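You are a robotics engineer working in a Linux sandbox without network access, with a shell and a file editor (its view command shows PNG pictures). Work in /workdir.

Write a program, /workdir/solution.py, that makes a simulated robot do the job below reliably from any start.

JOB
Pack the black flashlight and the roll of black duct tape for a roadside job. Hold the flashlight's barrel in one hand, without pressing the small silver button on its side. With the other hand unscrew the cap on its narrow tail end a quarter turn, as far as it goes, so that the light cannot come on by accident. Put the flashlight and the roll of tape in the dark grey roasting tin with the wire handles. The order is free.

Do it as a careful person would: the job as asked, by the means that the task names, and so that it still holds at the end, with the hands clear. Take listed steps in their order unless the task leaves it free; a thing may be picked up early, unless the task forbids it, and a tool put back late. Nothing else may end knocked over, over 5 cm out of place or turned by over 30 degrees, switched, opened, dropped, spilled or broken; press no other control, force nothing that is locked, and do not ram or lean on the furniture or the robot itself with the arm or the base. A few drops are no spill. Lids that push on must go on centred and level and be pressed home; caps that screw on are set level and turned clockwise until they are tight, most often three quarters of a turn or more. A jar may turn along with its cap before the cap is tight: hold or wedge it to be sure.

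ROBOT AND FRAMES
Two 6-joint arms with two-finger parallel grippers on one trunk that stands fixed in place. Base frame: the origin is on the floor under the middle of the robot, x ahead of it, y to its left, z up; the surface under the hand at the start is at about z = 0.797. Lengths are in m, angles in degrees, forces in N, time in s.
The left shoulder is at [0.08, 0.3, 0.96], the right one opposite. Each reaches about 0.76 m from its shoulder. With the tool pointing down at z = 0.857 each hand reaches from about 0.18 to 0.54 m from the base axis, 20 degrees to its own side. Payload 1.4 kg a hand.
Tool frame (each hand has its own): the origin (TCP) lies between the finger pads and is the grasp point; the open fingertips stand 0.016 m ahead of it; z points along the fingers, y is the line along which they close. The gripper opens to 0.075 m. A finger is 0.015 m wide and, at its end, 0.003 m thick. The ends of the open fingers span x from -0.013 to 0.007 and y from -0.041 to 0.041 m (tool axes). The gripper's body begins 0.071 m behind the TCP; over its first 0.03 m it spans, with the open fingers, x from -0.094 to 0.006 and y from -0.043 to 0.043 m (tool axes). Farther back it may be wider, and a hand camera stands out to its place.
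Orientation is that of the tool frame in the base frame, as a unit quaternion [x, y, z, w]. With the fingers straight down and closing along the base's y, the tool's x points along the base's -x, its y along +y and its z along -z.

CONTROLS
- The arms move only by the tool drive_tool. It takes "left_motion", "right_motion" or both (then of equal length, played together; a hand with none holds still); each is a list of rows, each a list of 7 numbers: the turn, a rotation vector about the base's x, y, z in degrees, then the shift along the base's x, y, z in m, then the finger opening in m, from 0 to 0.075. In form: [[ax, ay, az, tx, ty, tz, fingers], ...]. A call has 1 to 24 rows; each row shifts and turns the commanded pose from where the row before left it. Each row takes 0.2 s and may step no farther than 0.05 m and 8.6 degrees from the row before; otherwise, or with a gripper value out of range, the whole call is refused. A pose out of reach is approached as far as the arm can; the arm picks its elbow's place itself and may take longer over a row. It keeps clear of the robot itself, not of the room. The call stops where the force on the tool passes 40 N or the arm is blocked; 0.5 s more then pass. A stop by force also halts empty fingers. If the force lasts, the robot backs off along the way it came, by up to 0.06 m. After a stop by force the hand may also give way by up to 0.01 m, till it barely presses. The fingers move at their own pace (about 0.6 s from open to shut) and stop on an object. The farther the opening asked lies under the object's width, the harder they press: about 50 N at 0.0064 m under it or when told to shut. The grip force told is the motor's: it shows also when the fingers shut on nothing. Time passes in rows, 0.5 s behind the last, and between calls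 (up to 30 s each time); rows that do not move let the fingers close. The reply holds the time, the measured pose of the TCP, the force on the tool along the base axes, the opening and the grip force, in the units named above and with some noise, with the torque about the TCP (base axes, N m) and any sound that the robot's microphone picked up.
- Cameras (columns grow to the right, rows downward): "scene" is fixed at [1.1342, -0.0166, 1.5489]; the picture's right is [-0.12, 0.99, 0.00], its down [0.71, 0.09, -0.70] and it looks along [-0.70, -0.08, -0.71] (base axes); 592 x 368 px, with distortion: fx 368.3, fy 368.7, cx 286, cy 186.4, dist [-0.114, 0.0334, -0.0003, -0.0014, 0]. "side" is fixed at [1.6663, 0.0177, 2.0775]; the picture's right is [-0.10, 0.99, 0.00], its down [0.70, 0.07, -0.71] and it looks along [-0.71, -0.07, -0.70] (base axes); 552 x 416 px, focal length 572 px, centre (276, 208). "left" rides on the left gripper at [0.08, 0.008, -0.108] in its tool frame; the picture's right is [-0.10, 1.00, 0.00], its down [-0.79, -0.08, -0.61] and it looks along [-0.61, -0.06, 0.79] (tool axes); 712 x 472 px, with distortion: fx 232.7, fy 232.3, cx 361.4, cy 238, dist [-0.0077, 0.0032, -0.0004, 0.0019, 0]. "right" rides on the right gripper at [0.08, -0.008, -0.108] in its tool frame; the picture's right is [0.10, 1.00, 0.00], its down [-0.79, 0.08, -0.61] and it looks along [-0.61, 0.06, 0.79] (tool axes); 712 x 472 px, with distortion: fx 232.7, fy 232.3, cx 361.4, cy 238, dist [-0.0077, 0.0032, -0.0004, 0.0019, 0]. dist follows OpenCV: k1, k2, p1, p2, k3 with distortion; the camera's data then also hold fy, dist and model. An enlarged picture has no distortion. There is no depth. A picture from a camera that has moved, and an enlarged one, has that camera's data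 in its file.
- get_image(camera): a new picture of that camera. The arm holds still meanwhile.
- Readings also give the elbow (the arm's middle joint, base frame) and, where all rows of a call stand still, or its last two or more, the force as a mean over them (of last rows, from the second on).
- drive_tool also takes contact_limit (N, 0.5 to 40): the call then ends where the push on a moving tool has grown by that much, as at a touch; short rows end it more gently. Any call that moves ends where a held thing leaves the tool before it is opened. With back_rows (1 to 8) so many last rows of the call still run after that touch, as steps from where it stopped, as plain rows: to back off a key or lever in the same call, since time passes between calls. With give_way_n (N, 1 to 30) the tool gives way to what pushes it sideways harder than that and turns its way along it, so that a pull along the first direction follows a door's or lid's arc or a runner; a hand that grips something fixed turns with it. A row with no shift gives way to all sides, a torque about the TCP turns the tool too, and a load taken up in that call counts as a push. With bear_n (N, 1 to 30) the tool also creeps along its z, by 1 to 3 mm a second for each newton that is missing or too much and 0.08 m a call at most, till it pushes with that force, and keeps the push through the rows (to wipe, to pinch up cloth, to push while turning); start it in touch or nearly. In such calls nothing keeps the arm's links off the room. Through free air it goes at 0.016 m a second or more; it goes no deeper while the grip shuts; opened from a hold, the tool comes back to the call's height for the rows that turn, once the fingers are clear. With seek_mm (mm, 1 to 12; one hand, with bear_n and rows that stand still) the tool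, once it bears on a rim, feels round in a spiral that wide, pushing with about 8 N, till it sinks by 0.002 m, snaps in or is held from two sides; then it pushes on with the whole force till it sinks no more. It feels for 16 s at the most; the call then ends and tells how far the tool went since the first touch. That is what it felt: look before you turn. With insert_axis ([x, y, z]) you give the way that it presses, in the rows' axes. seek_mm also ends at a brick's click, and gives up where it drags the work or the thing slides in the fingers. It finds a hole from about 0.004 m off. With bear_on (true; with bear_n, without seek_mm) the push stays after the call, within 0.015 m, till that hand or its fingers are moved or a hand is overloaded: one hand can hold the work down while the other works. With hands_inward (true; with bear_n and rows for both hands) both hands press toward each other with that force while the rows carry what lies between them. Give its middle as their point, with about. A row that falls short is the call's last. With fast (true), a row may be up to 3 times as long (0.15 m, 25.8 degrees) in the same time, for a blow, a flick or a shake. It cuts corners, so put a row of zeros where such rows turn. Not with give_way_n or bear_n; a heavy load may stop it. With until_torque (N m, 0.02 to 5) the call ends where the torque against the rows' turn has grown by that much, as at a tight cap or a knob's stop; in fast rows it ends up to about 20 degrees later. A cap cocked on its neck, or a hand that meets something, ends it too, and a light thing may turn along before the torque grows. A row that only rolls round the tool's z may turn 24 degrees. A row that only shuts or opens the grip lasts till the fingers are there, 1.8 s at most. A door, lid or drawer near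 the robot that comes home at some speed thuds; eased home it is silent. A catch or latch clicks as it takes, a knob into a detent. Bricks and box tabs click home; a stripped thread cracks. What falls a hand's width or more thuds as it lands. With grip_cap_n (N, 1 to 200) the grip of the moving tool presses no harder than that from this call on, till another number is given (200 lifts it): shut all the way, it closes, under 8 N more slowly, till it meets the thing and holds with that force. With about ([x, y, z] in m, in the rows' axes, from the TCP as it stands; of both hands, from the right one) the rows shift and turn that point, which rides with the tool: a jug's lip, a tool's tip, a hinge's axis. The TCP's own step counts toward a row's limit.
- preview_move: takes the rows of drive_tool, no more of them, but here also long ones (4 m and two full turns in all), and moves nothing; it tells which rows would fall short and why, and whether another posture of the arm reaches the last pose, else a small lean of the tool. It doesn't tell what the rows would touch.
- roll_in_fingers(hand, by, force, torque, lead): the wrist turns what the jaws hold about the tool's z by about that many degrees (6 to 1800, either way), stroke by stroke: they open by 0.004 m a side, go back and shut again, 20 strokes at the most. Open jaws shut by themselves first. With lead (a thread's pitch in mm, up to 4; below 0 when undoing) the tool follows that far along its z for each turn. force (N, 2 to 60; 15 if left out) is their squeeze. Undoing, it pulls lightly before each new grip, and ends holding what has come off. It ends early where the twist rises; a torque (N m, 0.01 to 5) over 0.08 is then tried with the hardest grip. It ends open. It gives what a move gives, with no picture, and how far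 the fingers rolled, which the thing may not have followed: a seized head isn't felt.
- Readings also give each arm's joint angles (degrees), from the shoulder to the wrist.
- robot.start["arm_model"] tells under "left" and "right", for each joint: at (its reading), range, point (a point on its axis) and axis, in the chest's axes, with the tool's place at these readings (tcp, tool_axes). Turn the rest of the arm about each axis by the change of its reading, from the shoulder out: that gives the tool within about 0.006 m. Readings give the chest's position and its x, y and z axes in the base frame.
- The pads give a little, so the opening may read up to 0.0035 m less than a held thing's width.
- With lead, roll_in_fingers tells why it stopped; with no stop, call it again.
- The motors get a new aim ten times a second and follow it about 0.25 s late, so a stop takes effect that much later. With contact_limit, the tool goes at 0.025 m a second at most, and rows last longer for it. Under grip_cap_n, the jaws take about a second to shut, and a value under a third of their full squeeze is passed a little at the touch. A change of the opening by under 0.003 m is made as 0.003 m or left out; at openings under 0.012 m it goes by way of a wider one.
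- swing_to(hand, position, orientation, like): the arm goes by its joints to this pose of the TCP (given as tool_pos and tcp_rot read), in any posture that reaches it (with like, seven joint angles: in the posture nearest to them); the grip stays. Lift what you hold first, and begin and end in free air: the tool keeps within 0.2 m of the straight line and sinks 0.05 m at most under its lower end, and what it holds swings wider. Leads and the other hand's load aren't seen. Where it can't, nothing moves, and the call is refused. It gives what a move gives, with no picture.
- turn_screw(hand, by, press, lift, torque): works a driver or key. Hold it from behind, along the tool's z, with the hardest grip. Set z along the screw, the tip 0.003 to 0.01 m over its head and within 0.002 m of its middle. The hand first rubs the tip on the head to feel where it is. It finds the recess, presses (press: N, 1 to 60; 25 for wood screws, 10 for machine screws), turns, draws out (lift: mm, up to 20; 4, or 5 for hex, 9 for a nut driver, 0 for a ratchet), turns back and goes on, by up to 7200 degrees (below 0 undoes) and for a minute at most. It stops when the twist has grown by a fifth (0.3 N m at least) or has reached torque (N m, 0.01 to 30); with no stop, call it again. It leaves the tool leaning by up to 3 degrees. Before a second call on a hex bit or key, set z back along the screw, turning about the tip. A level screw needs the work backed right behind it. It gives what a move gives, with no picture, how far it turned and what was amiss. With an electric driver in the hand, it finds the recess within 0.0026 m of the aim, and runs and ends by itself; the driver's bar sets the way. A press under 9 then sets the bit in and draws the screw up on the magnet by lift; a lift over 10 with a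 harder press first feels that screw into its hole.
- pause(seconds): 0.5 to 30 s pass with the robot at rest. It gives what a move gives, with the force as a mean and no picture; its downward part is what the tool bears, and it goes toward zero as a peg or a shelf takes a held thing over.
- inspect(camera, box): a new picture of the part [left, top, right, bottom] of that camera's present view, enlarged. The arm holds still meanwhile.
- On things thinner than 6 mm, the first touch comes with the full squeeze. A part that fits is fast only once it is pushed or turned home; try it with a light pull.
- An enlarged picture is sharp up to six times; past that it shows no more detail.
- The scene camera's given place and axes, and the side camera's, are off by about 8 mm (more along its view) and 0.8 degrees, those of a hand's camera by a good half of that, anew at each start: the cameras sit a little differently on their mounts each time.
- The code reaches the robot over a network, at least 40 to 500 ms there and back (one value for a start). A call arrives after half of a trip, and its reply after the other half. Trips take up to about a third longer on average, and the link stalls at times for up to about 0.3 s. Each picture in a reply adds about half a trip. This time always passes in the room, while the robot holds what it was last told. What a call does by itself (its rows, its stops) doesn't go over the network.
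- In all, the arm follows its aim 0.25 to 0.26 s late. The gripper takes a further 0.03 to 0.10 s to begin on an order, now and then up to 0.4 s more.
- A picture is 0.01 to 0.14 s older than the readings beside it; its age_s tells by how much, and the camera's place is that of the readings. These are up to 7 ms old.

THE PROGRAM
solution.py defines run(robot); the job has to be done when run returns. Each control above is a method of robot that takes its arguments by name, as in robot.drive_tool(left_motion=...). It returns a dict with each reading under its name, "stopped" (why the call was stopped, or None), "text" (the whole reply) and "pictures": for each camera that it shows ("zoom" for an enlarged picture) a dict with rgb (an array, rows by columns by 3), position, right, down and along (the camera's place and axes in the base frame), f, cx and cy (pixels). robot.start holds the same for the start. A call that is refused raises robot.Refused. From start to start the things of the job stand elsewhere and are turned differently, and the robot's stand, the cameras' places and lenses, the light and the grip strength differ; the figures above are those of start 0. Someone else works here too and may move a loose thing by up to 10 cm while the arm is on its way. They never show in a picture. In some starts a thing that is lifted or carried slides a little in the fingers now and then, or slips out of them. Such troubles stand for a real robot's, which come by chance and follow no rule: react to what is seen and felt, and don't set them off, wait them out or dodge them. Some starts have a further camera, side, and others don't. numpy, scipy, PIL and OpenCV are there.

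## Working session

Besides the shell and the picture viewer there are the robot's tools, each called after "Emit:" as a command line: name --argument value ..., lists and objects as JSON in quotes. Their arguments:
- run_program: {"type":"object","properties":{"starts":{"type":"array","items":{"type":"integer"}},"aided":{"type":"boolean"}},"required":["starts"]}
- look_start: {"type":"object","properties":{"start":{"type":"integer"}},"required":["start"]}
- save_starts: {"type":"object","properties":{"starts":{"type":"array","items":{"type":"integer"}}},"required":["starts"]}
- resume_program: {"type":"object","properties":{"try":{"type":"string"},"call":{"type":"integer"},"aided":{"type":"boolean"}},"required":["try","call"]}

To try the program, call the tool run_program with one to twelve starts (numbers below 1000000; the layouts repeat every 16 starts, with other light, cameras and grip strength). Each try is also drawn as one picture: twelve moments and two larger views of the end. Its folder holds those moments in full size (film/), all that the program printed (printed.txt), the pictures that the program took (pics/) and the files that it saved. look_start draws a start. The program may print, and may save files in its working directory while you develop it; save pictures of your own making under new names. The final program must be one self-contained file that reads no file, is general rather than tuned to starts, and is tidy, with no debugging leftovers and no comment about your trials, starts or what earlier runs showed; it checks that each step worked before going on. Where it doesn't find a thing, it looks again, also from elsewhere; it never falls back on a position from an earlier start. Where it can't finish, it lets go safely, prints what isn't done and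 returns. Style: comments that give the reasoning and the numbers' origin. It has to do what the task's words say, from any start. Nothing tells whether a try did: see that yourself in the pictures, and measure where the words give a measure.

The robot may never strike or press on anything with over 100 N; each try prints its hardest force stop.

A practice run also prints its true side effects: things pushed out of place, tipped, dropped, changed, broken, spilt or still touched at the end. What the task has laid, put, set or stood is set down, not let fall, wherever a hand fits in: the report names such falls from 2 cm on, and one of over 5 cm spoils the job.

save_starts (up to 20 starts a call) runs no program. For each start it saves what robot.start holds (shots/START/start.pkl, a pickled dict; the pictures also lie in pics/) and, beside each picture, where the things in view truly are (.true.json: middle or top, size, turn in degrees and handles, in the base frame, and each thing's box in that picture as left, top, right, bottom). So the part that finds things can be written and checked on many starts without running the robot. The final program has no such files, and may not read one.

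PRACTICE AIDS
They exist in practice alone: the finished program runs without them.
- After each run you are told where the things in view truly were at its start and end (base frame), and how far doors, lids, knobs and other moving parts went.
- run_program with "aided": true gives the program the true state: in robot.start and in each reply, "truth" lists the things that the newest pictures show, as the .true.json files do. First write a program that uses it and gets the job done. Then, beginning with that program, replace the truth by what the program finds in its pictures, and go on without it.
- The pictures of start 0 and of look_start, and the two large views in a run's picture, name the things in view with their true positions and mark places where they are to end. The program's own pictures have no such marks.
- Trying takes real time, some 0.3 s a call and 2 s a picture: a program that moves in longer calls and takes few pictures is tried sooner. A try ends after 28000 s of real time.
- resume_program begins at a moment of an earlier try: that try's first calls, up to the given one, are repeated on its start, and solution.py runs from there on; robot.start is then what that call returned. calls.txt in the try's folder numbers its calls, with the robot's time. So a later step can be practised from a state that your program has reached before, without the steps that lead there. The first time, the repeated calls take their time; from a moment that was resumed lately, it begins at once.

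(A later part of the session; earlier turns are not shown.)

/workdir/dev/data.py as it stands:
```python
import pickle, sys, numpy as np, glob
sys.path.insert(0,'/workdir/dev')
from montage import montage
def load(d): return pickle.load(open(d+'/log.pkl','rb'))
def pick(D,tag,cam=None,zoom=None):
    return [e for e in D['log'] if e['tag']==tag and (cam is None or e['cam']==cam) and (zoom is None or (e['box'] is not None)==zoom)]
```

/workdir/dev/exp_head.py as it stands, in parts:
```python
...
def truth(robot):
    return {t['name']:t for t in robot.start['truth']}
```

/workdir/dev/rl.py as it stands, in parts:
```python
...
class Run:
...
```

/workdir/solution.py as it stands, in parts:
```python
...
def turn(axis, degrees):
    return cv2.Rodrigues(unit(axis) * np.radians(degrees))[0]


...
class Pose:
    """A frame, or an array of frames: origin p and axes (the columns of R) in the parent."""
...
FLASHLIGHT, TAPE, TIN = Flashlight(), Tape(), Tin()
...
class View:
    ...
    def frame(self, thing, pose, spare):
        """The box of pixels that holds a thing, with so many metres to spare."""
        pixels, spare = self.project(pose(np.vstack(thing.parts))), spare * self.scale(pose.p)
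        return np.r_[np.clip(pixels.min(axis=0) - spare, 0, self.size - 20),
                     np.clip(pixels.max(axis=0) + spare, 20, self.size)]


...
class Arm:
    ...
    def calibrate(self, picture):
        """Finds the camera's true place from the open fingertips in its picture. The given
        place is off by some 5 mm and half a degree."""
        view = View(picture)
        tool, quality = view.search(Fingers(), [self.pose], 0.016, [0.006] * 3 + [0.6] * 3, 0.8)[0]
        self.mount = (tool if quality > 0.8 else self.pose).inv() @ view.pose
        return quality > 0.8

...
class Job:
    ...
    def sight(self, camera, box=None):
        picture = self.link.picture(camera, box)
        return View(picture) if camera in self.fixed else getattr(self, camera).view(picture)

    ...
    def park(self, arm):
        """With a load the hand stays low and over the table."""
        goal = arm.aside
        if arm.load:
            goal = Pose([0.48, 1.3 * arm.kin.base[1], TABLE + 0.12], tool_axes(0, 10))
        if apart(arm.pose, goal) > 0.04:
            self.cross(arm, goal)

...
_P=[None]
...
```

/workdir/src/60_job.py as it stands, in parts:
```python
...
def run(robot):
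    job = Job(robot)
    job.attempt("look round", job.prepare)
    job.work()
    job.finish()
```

```bash
cd /workdir; cat dev/rl.py dev/proxy.py dev/e4.py dev/mk.sh dev/lk.py dev/t18.py; ls runs | tail -30
```

```text
from lib import *
class Run:
    def __init__(s,name):
        s.D=load(glob.glob('/workdir/runs/'+name+'*')[0]); s.pics={e['n']:e for e in s.D['log']}
        st=s.D['start']; s.mount={}
        for side in('left','right'):
            v=View(st['pictures'][side]); t,q=v.search(Fingers(),[toolpose(st,side)],0.016,[0.006]*3+[0.6]*3,0.8)[0]; s.mount[side]=t.inv()@v.pose
    def view(s,n,hide=True):
        e=s.pics[n]; side=e['cam']; T=toolpose(e['read'],side); v=View(e['pic'],T@s.mount[side]); v.tool=T; v.w=e['read'][side+'_gripper_width']; v.pic=e['pic']; v.truth=e['truth']
        if hide: hide_hand(v,T,v.w)
        return v
    def fit(s,n,thing=None,k=0):
        f=[f for f in s.D['fits'] if f['n']==n and thing in(None,f['thing'])][k]; return Pose(*f['pose']),f['guess'] and Pose(*f['guess']),f
def hide_hand(v,T,w):
    for part in hand_parts(w): v.hide(T(part),0.002)
def lines(im,v,P,up,col):
    px=(v.project(P)+0.5)*up-0.5
    cv2.polylines(im,[np.round(px*8).astype(np.int32)],False,col,1,cv2.LINE_AA,3)
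def gam(im,g=0.6): return (255*(im/255.)**g).astype(np.uint8)


# ======== development only ========
import pickle as _pk, time as _tm, os as _os
np.set_printoptions(precision=4,suppress=True,linewidth=200)
_LOG=open('log.txt','w'); _os.makedirs('looks',exist_ok=True)
_pr=print
def log(*a): _pr(*a,file=_LOG,flush=True)
class Proxy:
    def __init__(s,robot):
        s._r=robot; s.start=robot.start; s.Refused=robot.Refused; s.log=[]; s.read=robot.start; s.tag=''; s.n=0; s.fits=[]
        s.truth={t['name']:t for t in robot.start.get('truth',[])}
        s.start0={k:v for k,v in robot.start.items() if k not in('text',)}
    def __getattr__(s,name):
        def call(**k):
            r=getattr(s._r,name)(**k)
            if name!='preview_move': s.n+=1
            for t in r.get('truth',[]): s.truth[t['name']]=t
            if 'left_tool_pos' in r: s.read=r
            rd={a:b for a,b in s.read.items() if a not in('pictures','truth','text','arm_model')}
            if r.get('pictures'):
                s.log.append(dict(n=s.n,tag=s.tag,cam=k.get('camera'),box=k.get('box'),pic=list(r['pictures'].values())[0],truth=dict(s.truth),read=rd))
            elif 'left_tool_pos' in r:
                extra=[l for l in r['text'].splitlines() if not l.startswith(('time','left_','right_','chest','left joints','right joints'))]
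                for h in('left','right'):
                    m=k.get(h+'_motion')
                    if m is None and k.get('hand')!=h: continue
                    t=np.sum(m,0) if m else np.zeros(7); o={a:b for a,b in k.items() if not a.endswith('_motion')}
                    cap=''
                    log(f"  #{s.n} {r['time']:.0f}s {h[0].upper()} {len(m or [])}x d{(t[3:6]*1000).round().astype(int)} r{t[:3].round().astype(int)} ->",(np.array(r[h+'_tool_pos'])*1000).round(1),'q',np.array(r[h+'_joint angles'])[[0,1,3,4,5,6]].round().astype(int),'F',np.array(r[h+'_wrist_force']).round().astype(int),'w',r[h+'_gripper_width'],round(r[h+'_finger_force']),o or '',extra or '',cap)
            return r
        return call
    def save(s): _pk.dump(dict(start=s.start0,log=s.log,fits=s.fits),open('log.pkl','wb'))
_P=[None]
_vi=View.__init__
def _init(self,picture,pose=None):
    _vi(self,picture,pose); self.rgb=picture['rgb']; self.n=_P[0].n; self.im=None
View.__init__=_init
def _wrapv(name):
    f=getattr(View,name)
    def g(self,thing,*a,**k):
        t0=_tm.process_time(); res=f(self,thing,*a,**k); pose,q=res[0] if name=='find' else res
        txt=('Z' if self.focal[0]>620 or not np.any(self.dist) and self.focal[0]<500 else '')+'%s #%d %s q=%.2f %.1fs'%(name,self.n,thing.name,q,_tm.process_time()-t0)
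        _P[0].fits.append(dict(n=self.n,how=name,thing=thing.name,q=q,cam=(self.pose.p,self.pose.R),pose=pose and (pose.p,pose.R),guess=(a[0].p,a[0].R) if name=='track' else None,args=a[1:] if name=='track' else a[:2],covers=getattr(thing,'covers',None),shown=np.packbits(self.shown)))
        if pose is not None:
            txt+=' p%s h%.0f t%.0f'%((pose.p*1000).round().astype(int),heading(pose.R[:,0]),np.degrees(np.arccos(np.clip(pose.R[2,2],-1,1))))
            if name=='track': d=a[0].inv()@pose; txt+=' off%s rot%s'%(((pose.p-a[0].p)*1000).round(1),rotvec(d.R).round(1))
            t=_P[0].truth.get({'flashlight':'flashlight','tape':'duct tape roll','tin':'roasting tin'}[thing.name])
            if t: txt+=' true%s'%(np.array(t['centre'])*1000).round().astype(int)+(' y%.0f'%t['yaw'] if thing is TIN else ' cap%.1f'%_P[0].truth.get('lockout tail cap',{}).get('now',-1) if thing.name=='flashlight' else ' tilt%s'%t.get('tilt',0))
            if self.im is None: self.im=self.rgb.copy()
            m=self.shown==0; im=self.im
            for p in self.trace(thing,pose,0.004)[1]:
                if np.abs(p).max()<3000: cv2.circle(im,tuple(int(round(v)) for v in p*8),7,(0,255,0) if q>0.55 else (255,0,0),-1,cv2.LINE_AA,3)
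            im=im.copy(); im[m]=(im[m]*0.8+np.array([30,0,30])).astype(np.uint8)
            cv2.putText(im,'#%d %s %.2f'%(self.n,thing.name,q),(5,20),0,0.6,(255,255,0),2); cv2.imwrite('looks/%03d.jpg'%self.n,im[...,::-1])
        log(' ',txt); return res
    setattr(View,name,g)
_wrapv('track'); _wrapv('find')
def _wrapj(name):
    f=getattr(Job,name)
    def g(self,*a,**k):
        _P[0].tag=name; log('==',name,*[getattr(x,'name',getattr(x,'side','')) for x in a],'#%d'%_P[0].n); return f(self,*a,**k)
    setattr(Job,name,g)
for _n in('pick','lay','release','haul','unscrew','twist','survey','recover','pack','lay_in_tin','look_in_tin'):
    if hasattr(Job,_n): _wrapj(_n)
_rt=Table.route
def _route(self,thing,serves):
    r=_rt(self,thing,serves); log('-- route',thing.name,'%.2f'%r[0],r[1].side,'pick' if r[2] else 'held','relay' if r[3] else 'direct',r[1].load and ('held',(r[1].held.inv().p*1000).round(1),rotvec(r[1].held.inv().R@tool_axes(0).T).round(0))); return r
Table.route=_route
_aim=Job.aim
def _aim2(self,arm,inside):
    goal=_aim(self,arm,inside); T=_P[0].truth; nm={'flashlight':'flashlight','tape':'duct tape roll'}[arm.load.name]
    if nm in T:
        tin=T['roasting tin']; ax=turn(Z,tin['yaw']); ax=ax@turn(Z,180*(dot(ax[:,0],self.table.poses[TIN].R[:,0])<0))
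        true=np.array(T[nm]['centre'])+(0.0245*Z if arm.load is TAPE else 0); mv=(goal@arm.held).p-(arm.pose@arm.held).p
        want=np.array(tin['centre'])+0.025*Z+ax@inside.p
        log('  AIM',arm.load.name,'error',((true+mv-want)*1000).round(),'move',(mv*1000).round(),'turn',rotvec(goal.R@arm.pose.R.T).round(),'inside',(inside.p*1000).round())
    return goal
Job.aim=_aim2
_run=run
def run(robot):
    import traceback
    P=_P[0]=Proxy(robot)
    try: _run(P)
    except Exception as e:
        log(traceback.format_exc()); _pr('CRASH',repr(e),[ (f.name,f.lineno) for f in traceback.extract_tb(e.__traceback__)][-4:])
    finally: P.save()
#!/bin/bash
# mk.sh tail.py : the sources, the logging proxy and an experiment
cd /workdir; cat src/*.py dev/proxy.py "$1" > solution.py; python3 -m py_compile solution.py
import sys,cv2,glob,numpy as np
# lk.py rundir cols crop(x0,y0,x1,y1|-) n n n ...
d=glob.glob('/workdir/runs/'+sys.argv[1]+'*')[0]; cols=int(sys.argv[2]); crop=None if sys.argv[3]=='-' else list(map(int,sys.argv[3].split(',')))
ims=[]
for n in sys.argv[4:]:
    im=cv2.imread('%s/looks/%03d.jpg'%(d,int(n)))
    if crop: im=im[crop[1]:crop[3],crop[0]:crop[2]].copy(); cv2.putText(im,n,(3,14),0,0.5,(0,255,255),1)
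    w=1400//cols; ims.append(cv2.resize(im,(w,int(w*(im.shape[0]/im.shape[1] if crop else 472/712))),interpolation=cv2.INTER_AREA if im.shape[1]>w else cv2.INTER_CUBIC))
while len(ims)%cols: ims.append(ims[0]*0)
cv2.imwrite('/workdir/view/lk.png',np.vstack([np.hstack(ims[i:i+cols]) for i in range(0,len(ims),cols)]))
from rl import *
rows=[]
for name in sys.argv[1:]:
  for d in sorted(glob.glob('/workdir/runs/'+name+'*')):
    R=Run(d.split('/')[-1])
    for f in R.D['fits']:
        if f['how']=='track' and f['thing']=='flashlight' and f['n']>0 and f['q']>0.45 and f['args'][0][2]!=0.018:
            e=R.pics[f['n']]; v=View(e['pic'],Pose(*f['cam'])); v.shown=np.unpackbits(f['shown'])[:v.shown.size].reshape(v.shown.shape)
            p,q=v.track(FLASHLIGHT,Pose(*f['guess']),*f['args']); old=Pose(*f['pose']); T=e['truth'].get('flashlight')
            false=T and norm(old.p-T['centre'])>0.06
            rows.append((false,q,f['q']))
            if false and q>0.45 or not false and(q<0.62 or norm(p.p-old.p)>0.004): print(d.split('/')[-1],f['n'],e['cam'],e['tag'],'FALSE' if false else '','q %.2f -> %.2f'%(f['q'],q),((p.p-old.p)*1000).round())
r=np.array(rows,float); print('true',np.percentile(r[r[:,0]==0,1:],[5,25,50],axis=0).T,'false max',r[r[:,0]==1,1:].max(0))
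007_start10
008_start16
008_start17
008_start19
008_start20
008_start25
008_start28
008_start29
008_start30
010_start0
011_start0
012_start0
013_start0
014_start0
015_start1
015_start13
015_start14
015_start3
015_start5
015_start8
016_start13
016_start3
017_start1
017_start3
017_start5
017_start8
018_start1
018_start14
018_start5
018_start9
```

```bash
cd /workdir; grep -n "tin" runs/018_start14/log.txt | grep -E "track|find" | head -14; python3 dev/lk.py 018_start14 2 - 94 141; python3 - <<'E'
import cv2
a=cv2.imread('/workdir/view/lk.png')
import subprocess
subprocess.run('python3 dev/lk.py 018_start5 2 - 219 230',shell=True,cwd='/workdir')
b=cv2.imread('/workdir/view/lk.png')
import numpy as np
cv2.imwrite('/workdir/view/lk.png',np.vstack([a,b]))
E
```

```text
5:  find #5 tin q=0.91 2.7s p[520 -13 826] h176 t1 true[518 -33 822] y176
6:  Ztrack #6 tin q=0.86 0.1s p[519 -10 820] h176 t2 off[-0.7  2.9 -5.9] rot[ 0.8 -0.3  0.1] true[518 -33 822] y176
12:  Ztrack #9 tin q=0.89 0.1s p[519 -10 821] h176 t2 off[ -0.1  -0.1 -26.3] rot[ 1.7 -0.1  0.1] true[518 -33 822] y176
13:  Ztrack #10 tin q=0.91 0.1s p[483 -37 801] h176 t1 off[-36.4 -27.1 -46. ] rot[-0.9 -0.2  0.2] true[518 -33 822] y176
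88:  Ztrack #74 tin q=0.84 0.1s p[518  -8 817] h176 t1 off[-0.8  1.9 -3.4] rot[ 0.8 -0.4 -0.1] true[518 -33 822] y176
90:  Ztrack #75 tin q=0.88 0.1s p[485 -38 797] h176 t0 off[ 2.9 -2.4 -3.8] rot[-0.1 -0.   0.4] true[518 -33 822] y176
92:  track #73 tin q=0.91 0.1s p[527 -59 850] h175 t2 off[  5.2 -48.2   2.6] rot[ 1.8  1.6 -0.9] true[518 -33 822] y176
97:  Ztrack #79 tin q=0.84 0.1s p[518  -6 811] h176 t0 off[-3.3  5.1 -9.5] rot[ 0.3  0.1 -0.4] true[518 -33 822] y176
99:  Ztrack #80 tin q=0.80 0.1s p[484 -27 803] h176 t0 off[2.8 6.1 2. ] rot[0.1 0.1 0.4] true[518 -33 822] y176
101:  track #78 tin q=0.95 0.1s p[524 -57 850] h176 t4 off[  3.5 -57.3   3. ] rot[ 2.8  2.1 -0.7] true[518 -33 822] y176
117:  Ztrack #94 tin q=0.89 0.1s p[519  -9 818] h176 t1 off[-2.2 -9.3 -2.8] rot[ 1.  -0.4 -0.2] true[518 -33 822] y176
173:  Ztrack #141 tin q=0.80 0.1s p[520  -9 822] h176 t0 off[ 1.1 -0.7  1.4] rot[ 0.1 -0.1 -0.2] true[518 -33 822] y176
174:  Zfind #141 tin q=0.77 0.6s p[521 -12 829] h176 t1 true[518 -33 822] y176
182:  Ztrack #147 tin q=0.74 0.1s p[519  -9 820] h176 t0 off[-0.6  0.5 -0.3] rot[ 0.3 -0.2  0. ] true[518 -33 822] y176
```

View /workdir/view/lk.png

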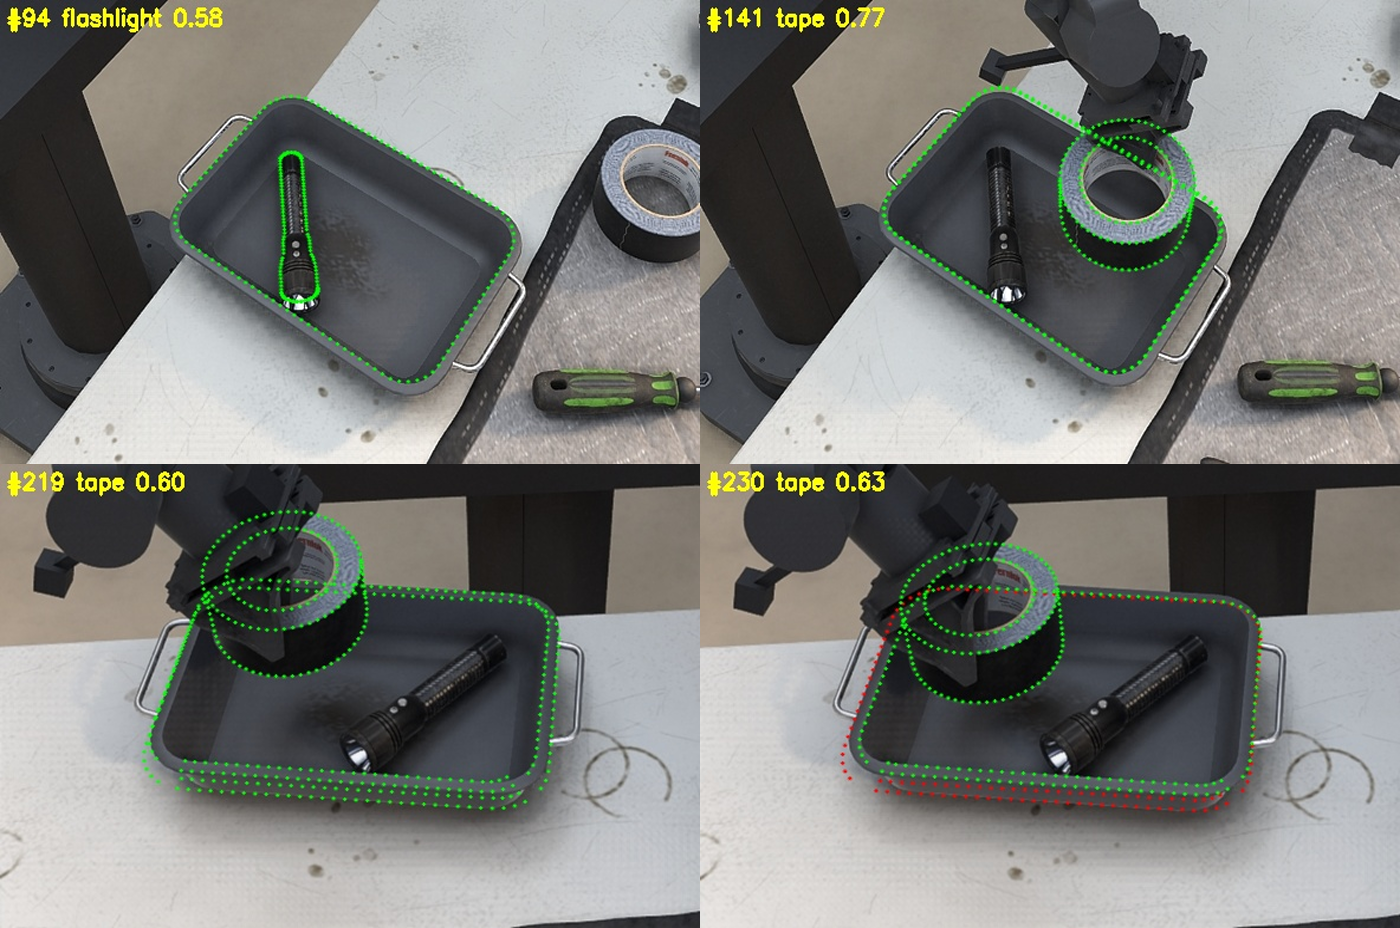

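```bash
cd /workdir; cat dev/lib.py | head -40; cat > dev/t19.py <<'E'
from rl import *
import pickle
S=[]
for d in sorted(glob.glob('/workdir/runs/01[4-8]*')):
    try: R=Run(d.split('/')[-1])
    except Exception as e: print(d,e); continue
    seen=set()
    for f in R.D['fits']:
        if f['how']=='track' and f['thing']=='tin' and f['n']>0 and f['n'] not in seen:
            e=R.pics[f['n']]
            if e['cam'] in('scene','side') and e['box'] is not None:
                seen.add(f['n']); S.append(dict(run=d.split('/')[-1],n=f['n'],cam=e['cam'],pic=e['pic'],campose=f['cam'],shown=f['shown'],guess=f['guess'],pose=f['pose'],q=f['q'],args=f['args'],truth=e['truth'],tag=e['tag']))
pickle.dump(S,open('/workdir/dev/tins.pkl','wb'))
from collections import Counter
print(Counter((s['run'],s['cam']) for s in S))
E
cd dev; python3 t19.py
```

```text
import sys,glob,pickle,time,json
sys.path.insert(0,'/workdir/dev')
for _f in sorted(glob.glob('/workdir/src/*.py')): exec(compile(open(_f).read(),_f,'exec'))
from data import *
from scipy.spatial import cKDTree
np.set_printoptions(precision=4,suppress=True,linewidth=200)
NAME={'flashlight':'flashlight','tape':'duct tape roll','tin':'roasting tin'}
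def truepose(thing,T):
    t=T[NAME[thing.name]]
    if thing is FLASHLIGHT:
        a=unit(T['lockout tail cap']['axis']) if 'lockout tail cap' in T else level(-45)
        return Pose(t['centre'],turn(Z,heading(a))@turn(Y,-np.degrees(np.arcsin(a[2]))))
    return lying([*t['centre'][:2],t['foot_top_z'][1]],t['yaw'] if thing is TIN else 0)
def toolpose(r,side): return Pose(r[side+'_tool_pos'],Rotation.from_quat(r[side+'_tcp_rot']).as_matrix())
def draw(pic,view,items,up=1,dbg=False):
    im=cv2.resize(pic['rgb'],None,fx=up,fy=up,interpolation=cv2.INTER_CUBIC).copy()
    m=cv2.resize(view.shown,None,fx=up,fy=up,interpolation=cv2.INTER_NEAREST)==0
    im[m]=(im[m]*0.7+np.array([60,0,60])).astype(np.uint8)
    for thing,pose,col in items:
        _,px,n,k=view.trace(thing,pose,0.003)
        for p in px:
            if np.abs(p).max()<3000: cv2.circle(im,tuple(int(round(v)) for v in ((p+0.5)*up-0.5)*8),8,col,-1,cv2.LINE_AA,3)
    if dbg and hasattr(view,'debug'):
        for p,n,f,t,o in zip(*view.debug):
            cv2.line(im,tuple(int(v) for v in (p+0.5)*up),tuple(int(v) for v in (p+n*6*max(t,.2)+0.5)*up),(0,255,0) if o and t>.25 else (255,0,0),1)
    return im
def wrap(d): return (d+180.)%360-180
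def lying(p,yaw): return Pose(p,turn(Z,yaw))
S0=pickle.load(open('/workdir/shots/0/start.pkl','rb'))
KIN={s:Kinematics(S0['arm_model'][s],np.array(S0['chest position'])) for s in('left','right')}
Counter({('018_start14', 'scene'): 28, ('018_start9', 'scene'): 11, ('018_start5', 'scene'): 10, ('017_start3', 'scene'): 8, ('018_start1', 'scene'): 8, ('017_start5', 'scene'): 7, ('017_start1', 'scene'): 6, ('018_start14', 'side'): 3, ('018_start5', 'side'): 3, ('018_start9', 'side'): 3, ('017_start8', 'scene'): 2, ('018_start1', 'side'): 1})
```

```bash
cd /workdir; cat > dev/e5.py <<'E'

def _run(robot):
    job=Job(robot)
    for arm in job.arms:
        arm.calibrate(job.pictures[arm.side]); job.park(arm)
    t=_P[0].truth['roasting tin']
    tin=Pose([*t['centre'][:2],0.847],turn(Z,t['yaw']))
    for camera,whole in job.fixed.items():
        job.sight(camera,whole.frame(TIN,tin,0.08))
E
dev/mk.sh dev/e5.py; tail -22 solution.py | head -14
```

```text
def _route(self,thing,serves):
    r=_rt(self,thing,serves); log('-- route',thing.name,'%.2f'%r[0],r[1].side,'pick' if r[2] else 'held','relay' if r[3] else 'direct',r[1].load and ('held',(r[1].held.inv().p*1000).round(1),rotvec(r[1].held.inv().R@tool_axes(0).T).round(0))); return r
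Table.route=_route
_aim=Job.aim
def _aim2(self,arm,inside):
    goal=_aim(self,arm,inside); T=_P[0].truth; nm={'flashlight':'flashlight','tape':'duct tape roll'}[arm.load.name]
    if nm in T:
        tin=T['roasting tin']; ax=turn(Z,tin['yaw']); ax=ax@turn(Z,180*(dot(ax[:,0],self.table.poses[TIN].R[:,0])<0))
        true=np.array(T[nm]['centre'])+(0.0245*Z if arm.load is TAPE else 0); mv=(goal@arm.held).p-(arm.pose@arm.held).p
        want=np.array(tin['centre'])+0.025*Z+ax@inside.p
        log('  AIM',arm.load.name,'error',((true+mv-want)*1000).round(),'move',(mv*1000).round(),'turn',rotvec(goal.R@arm.pose.R.T).round(),'inside',(inside.p*1000).round())
    return goal
Job.aim=_aim2
```

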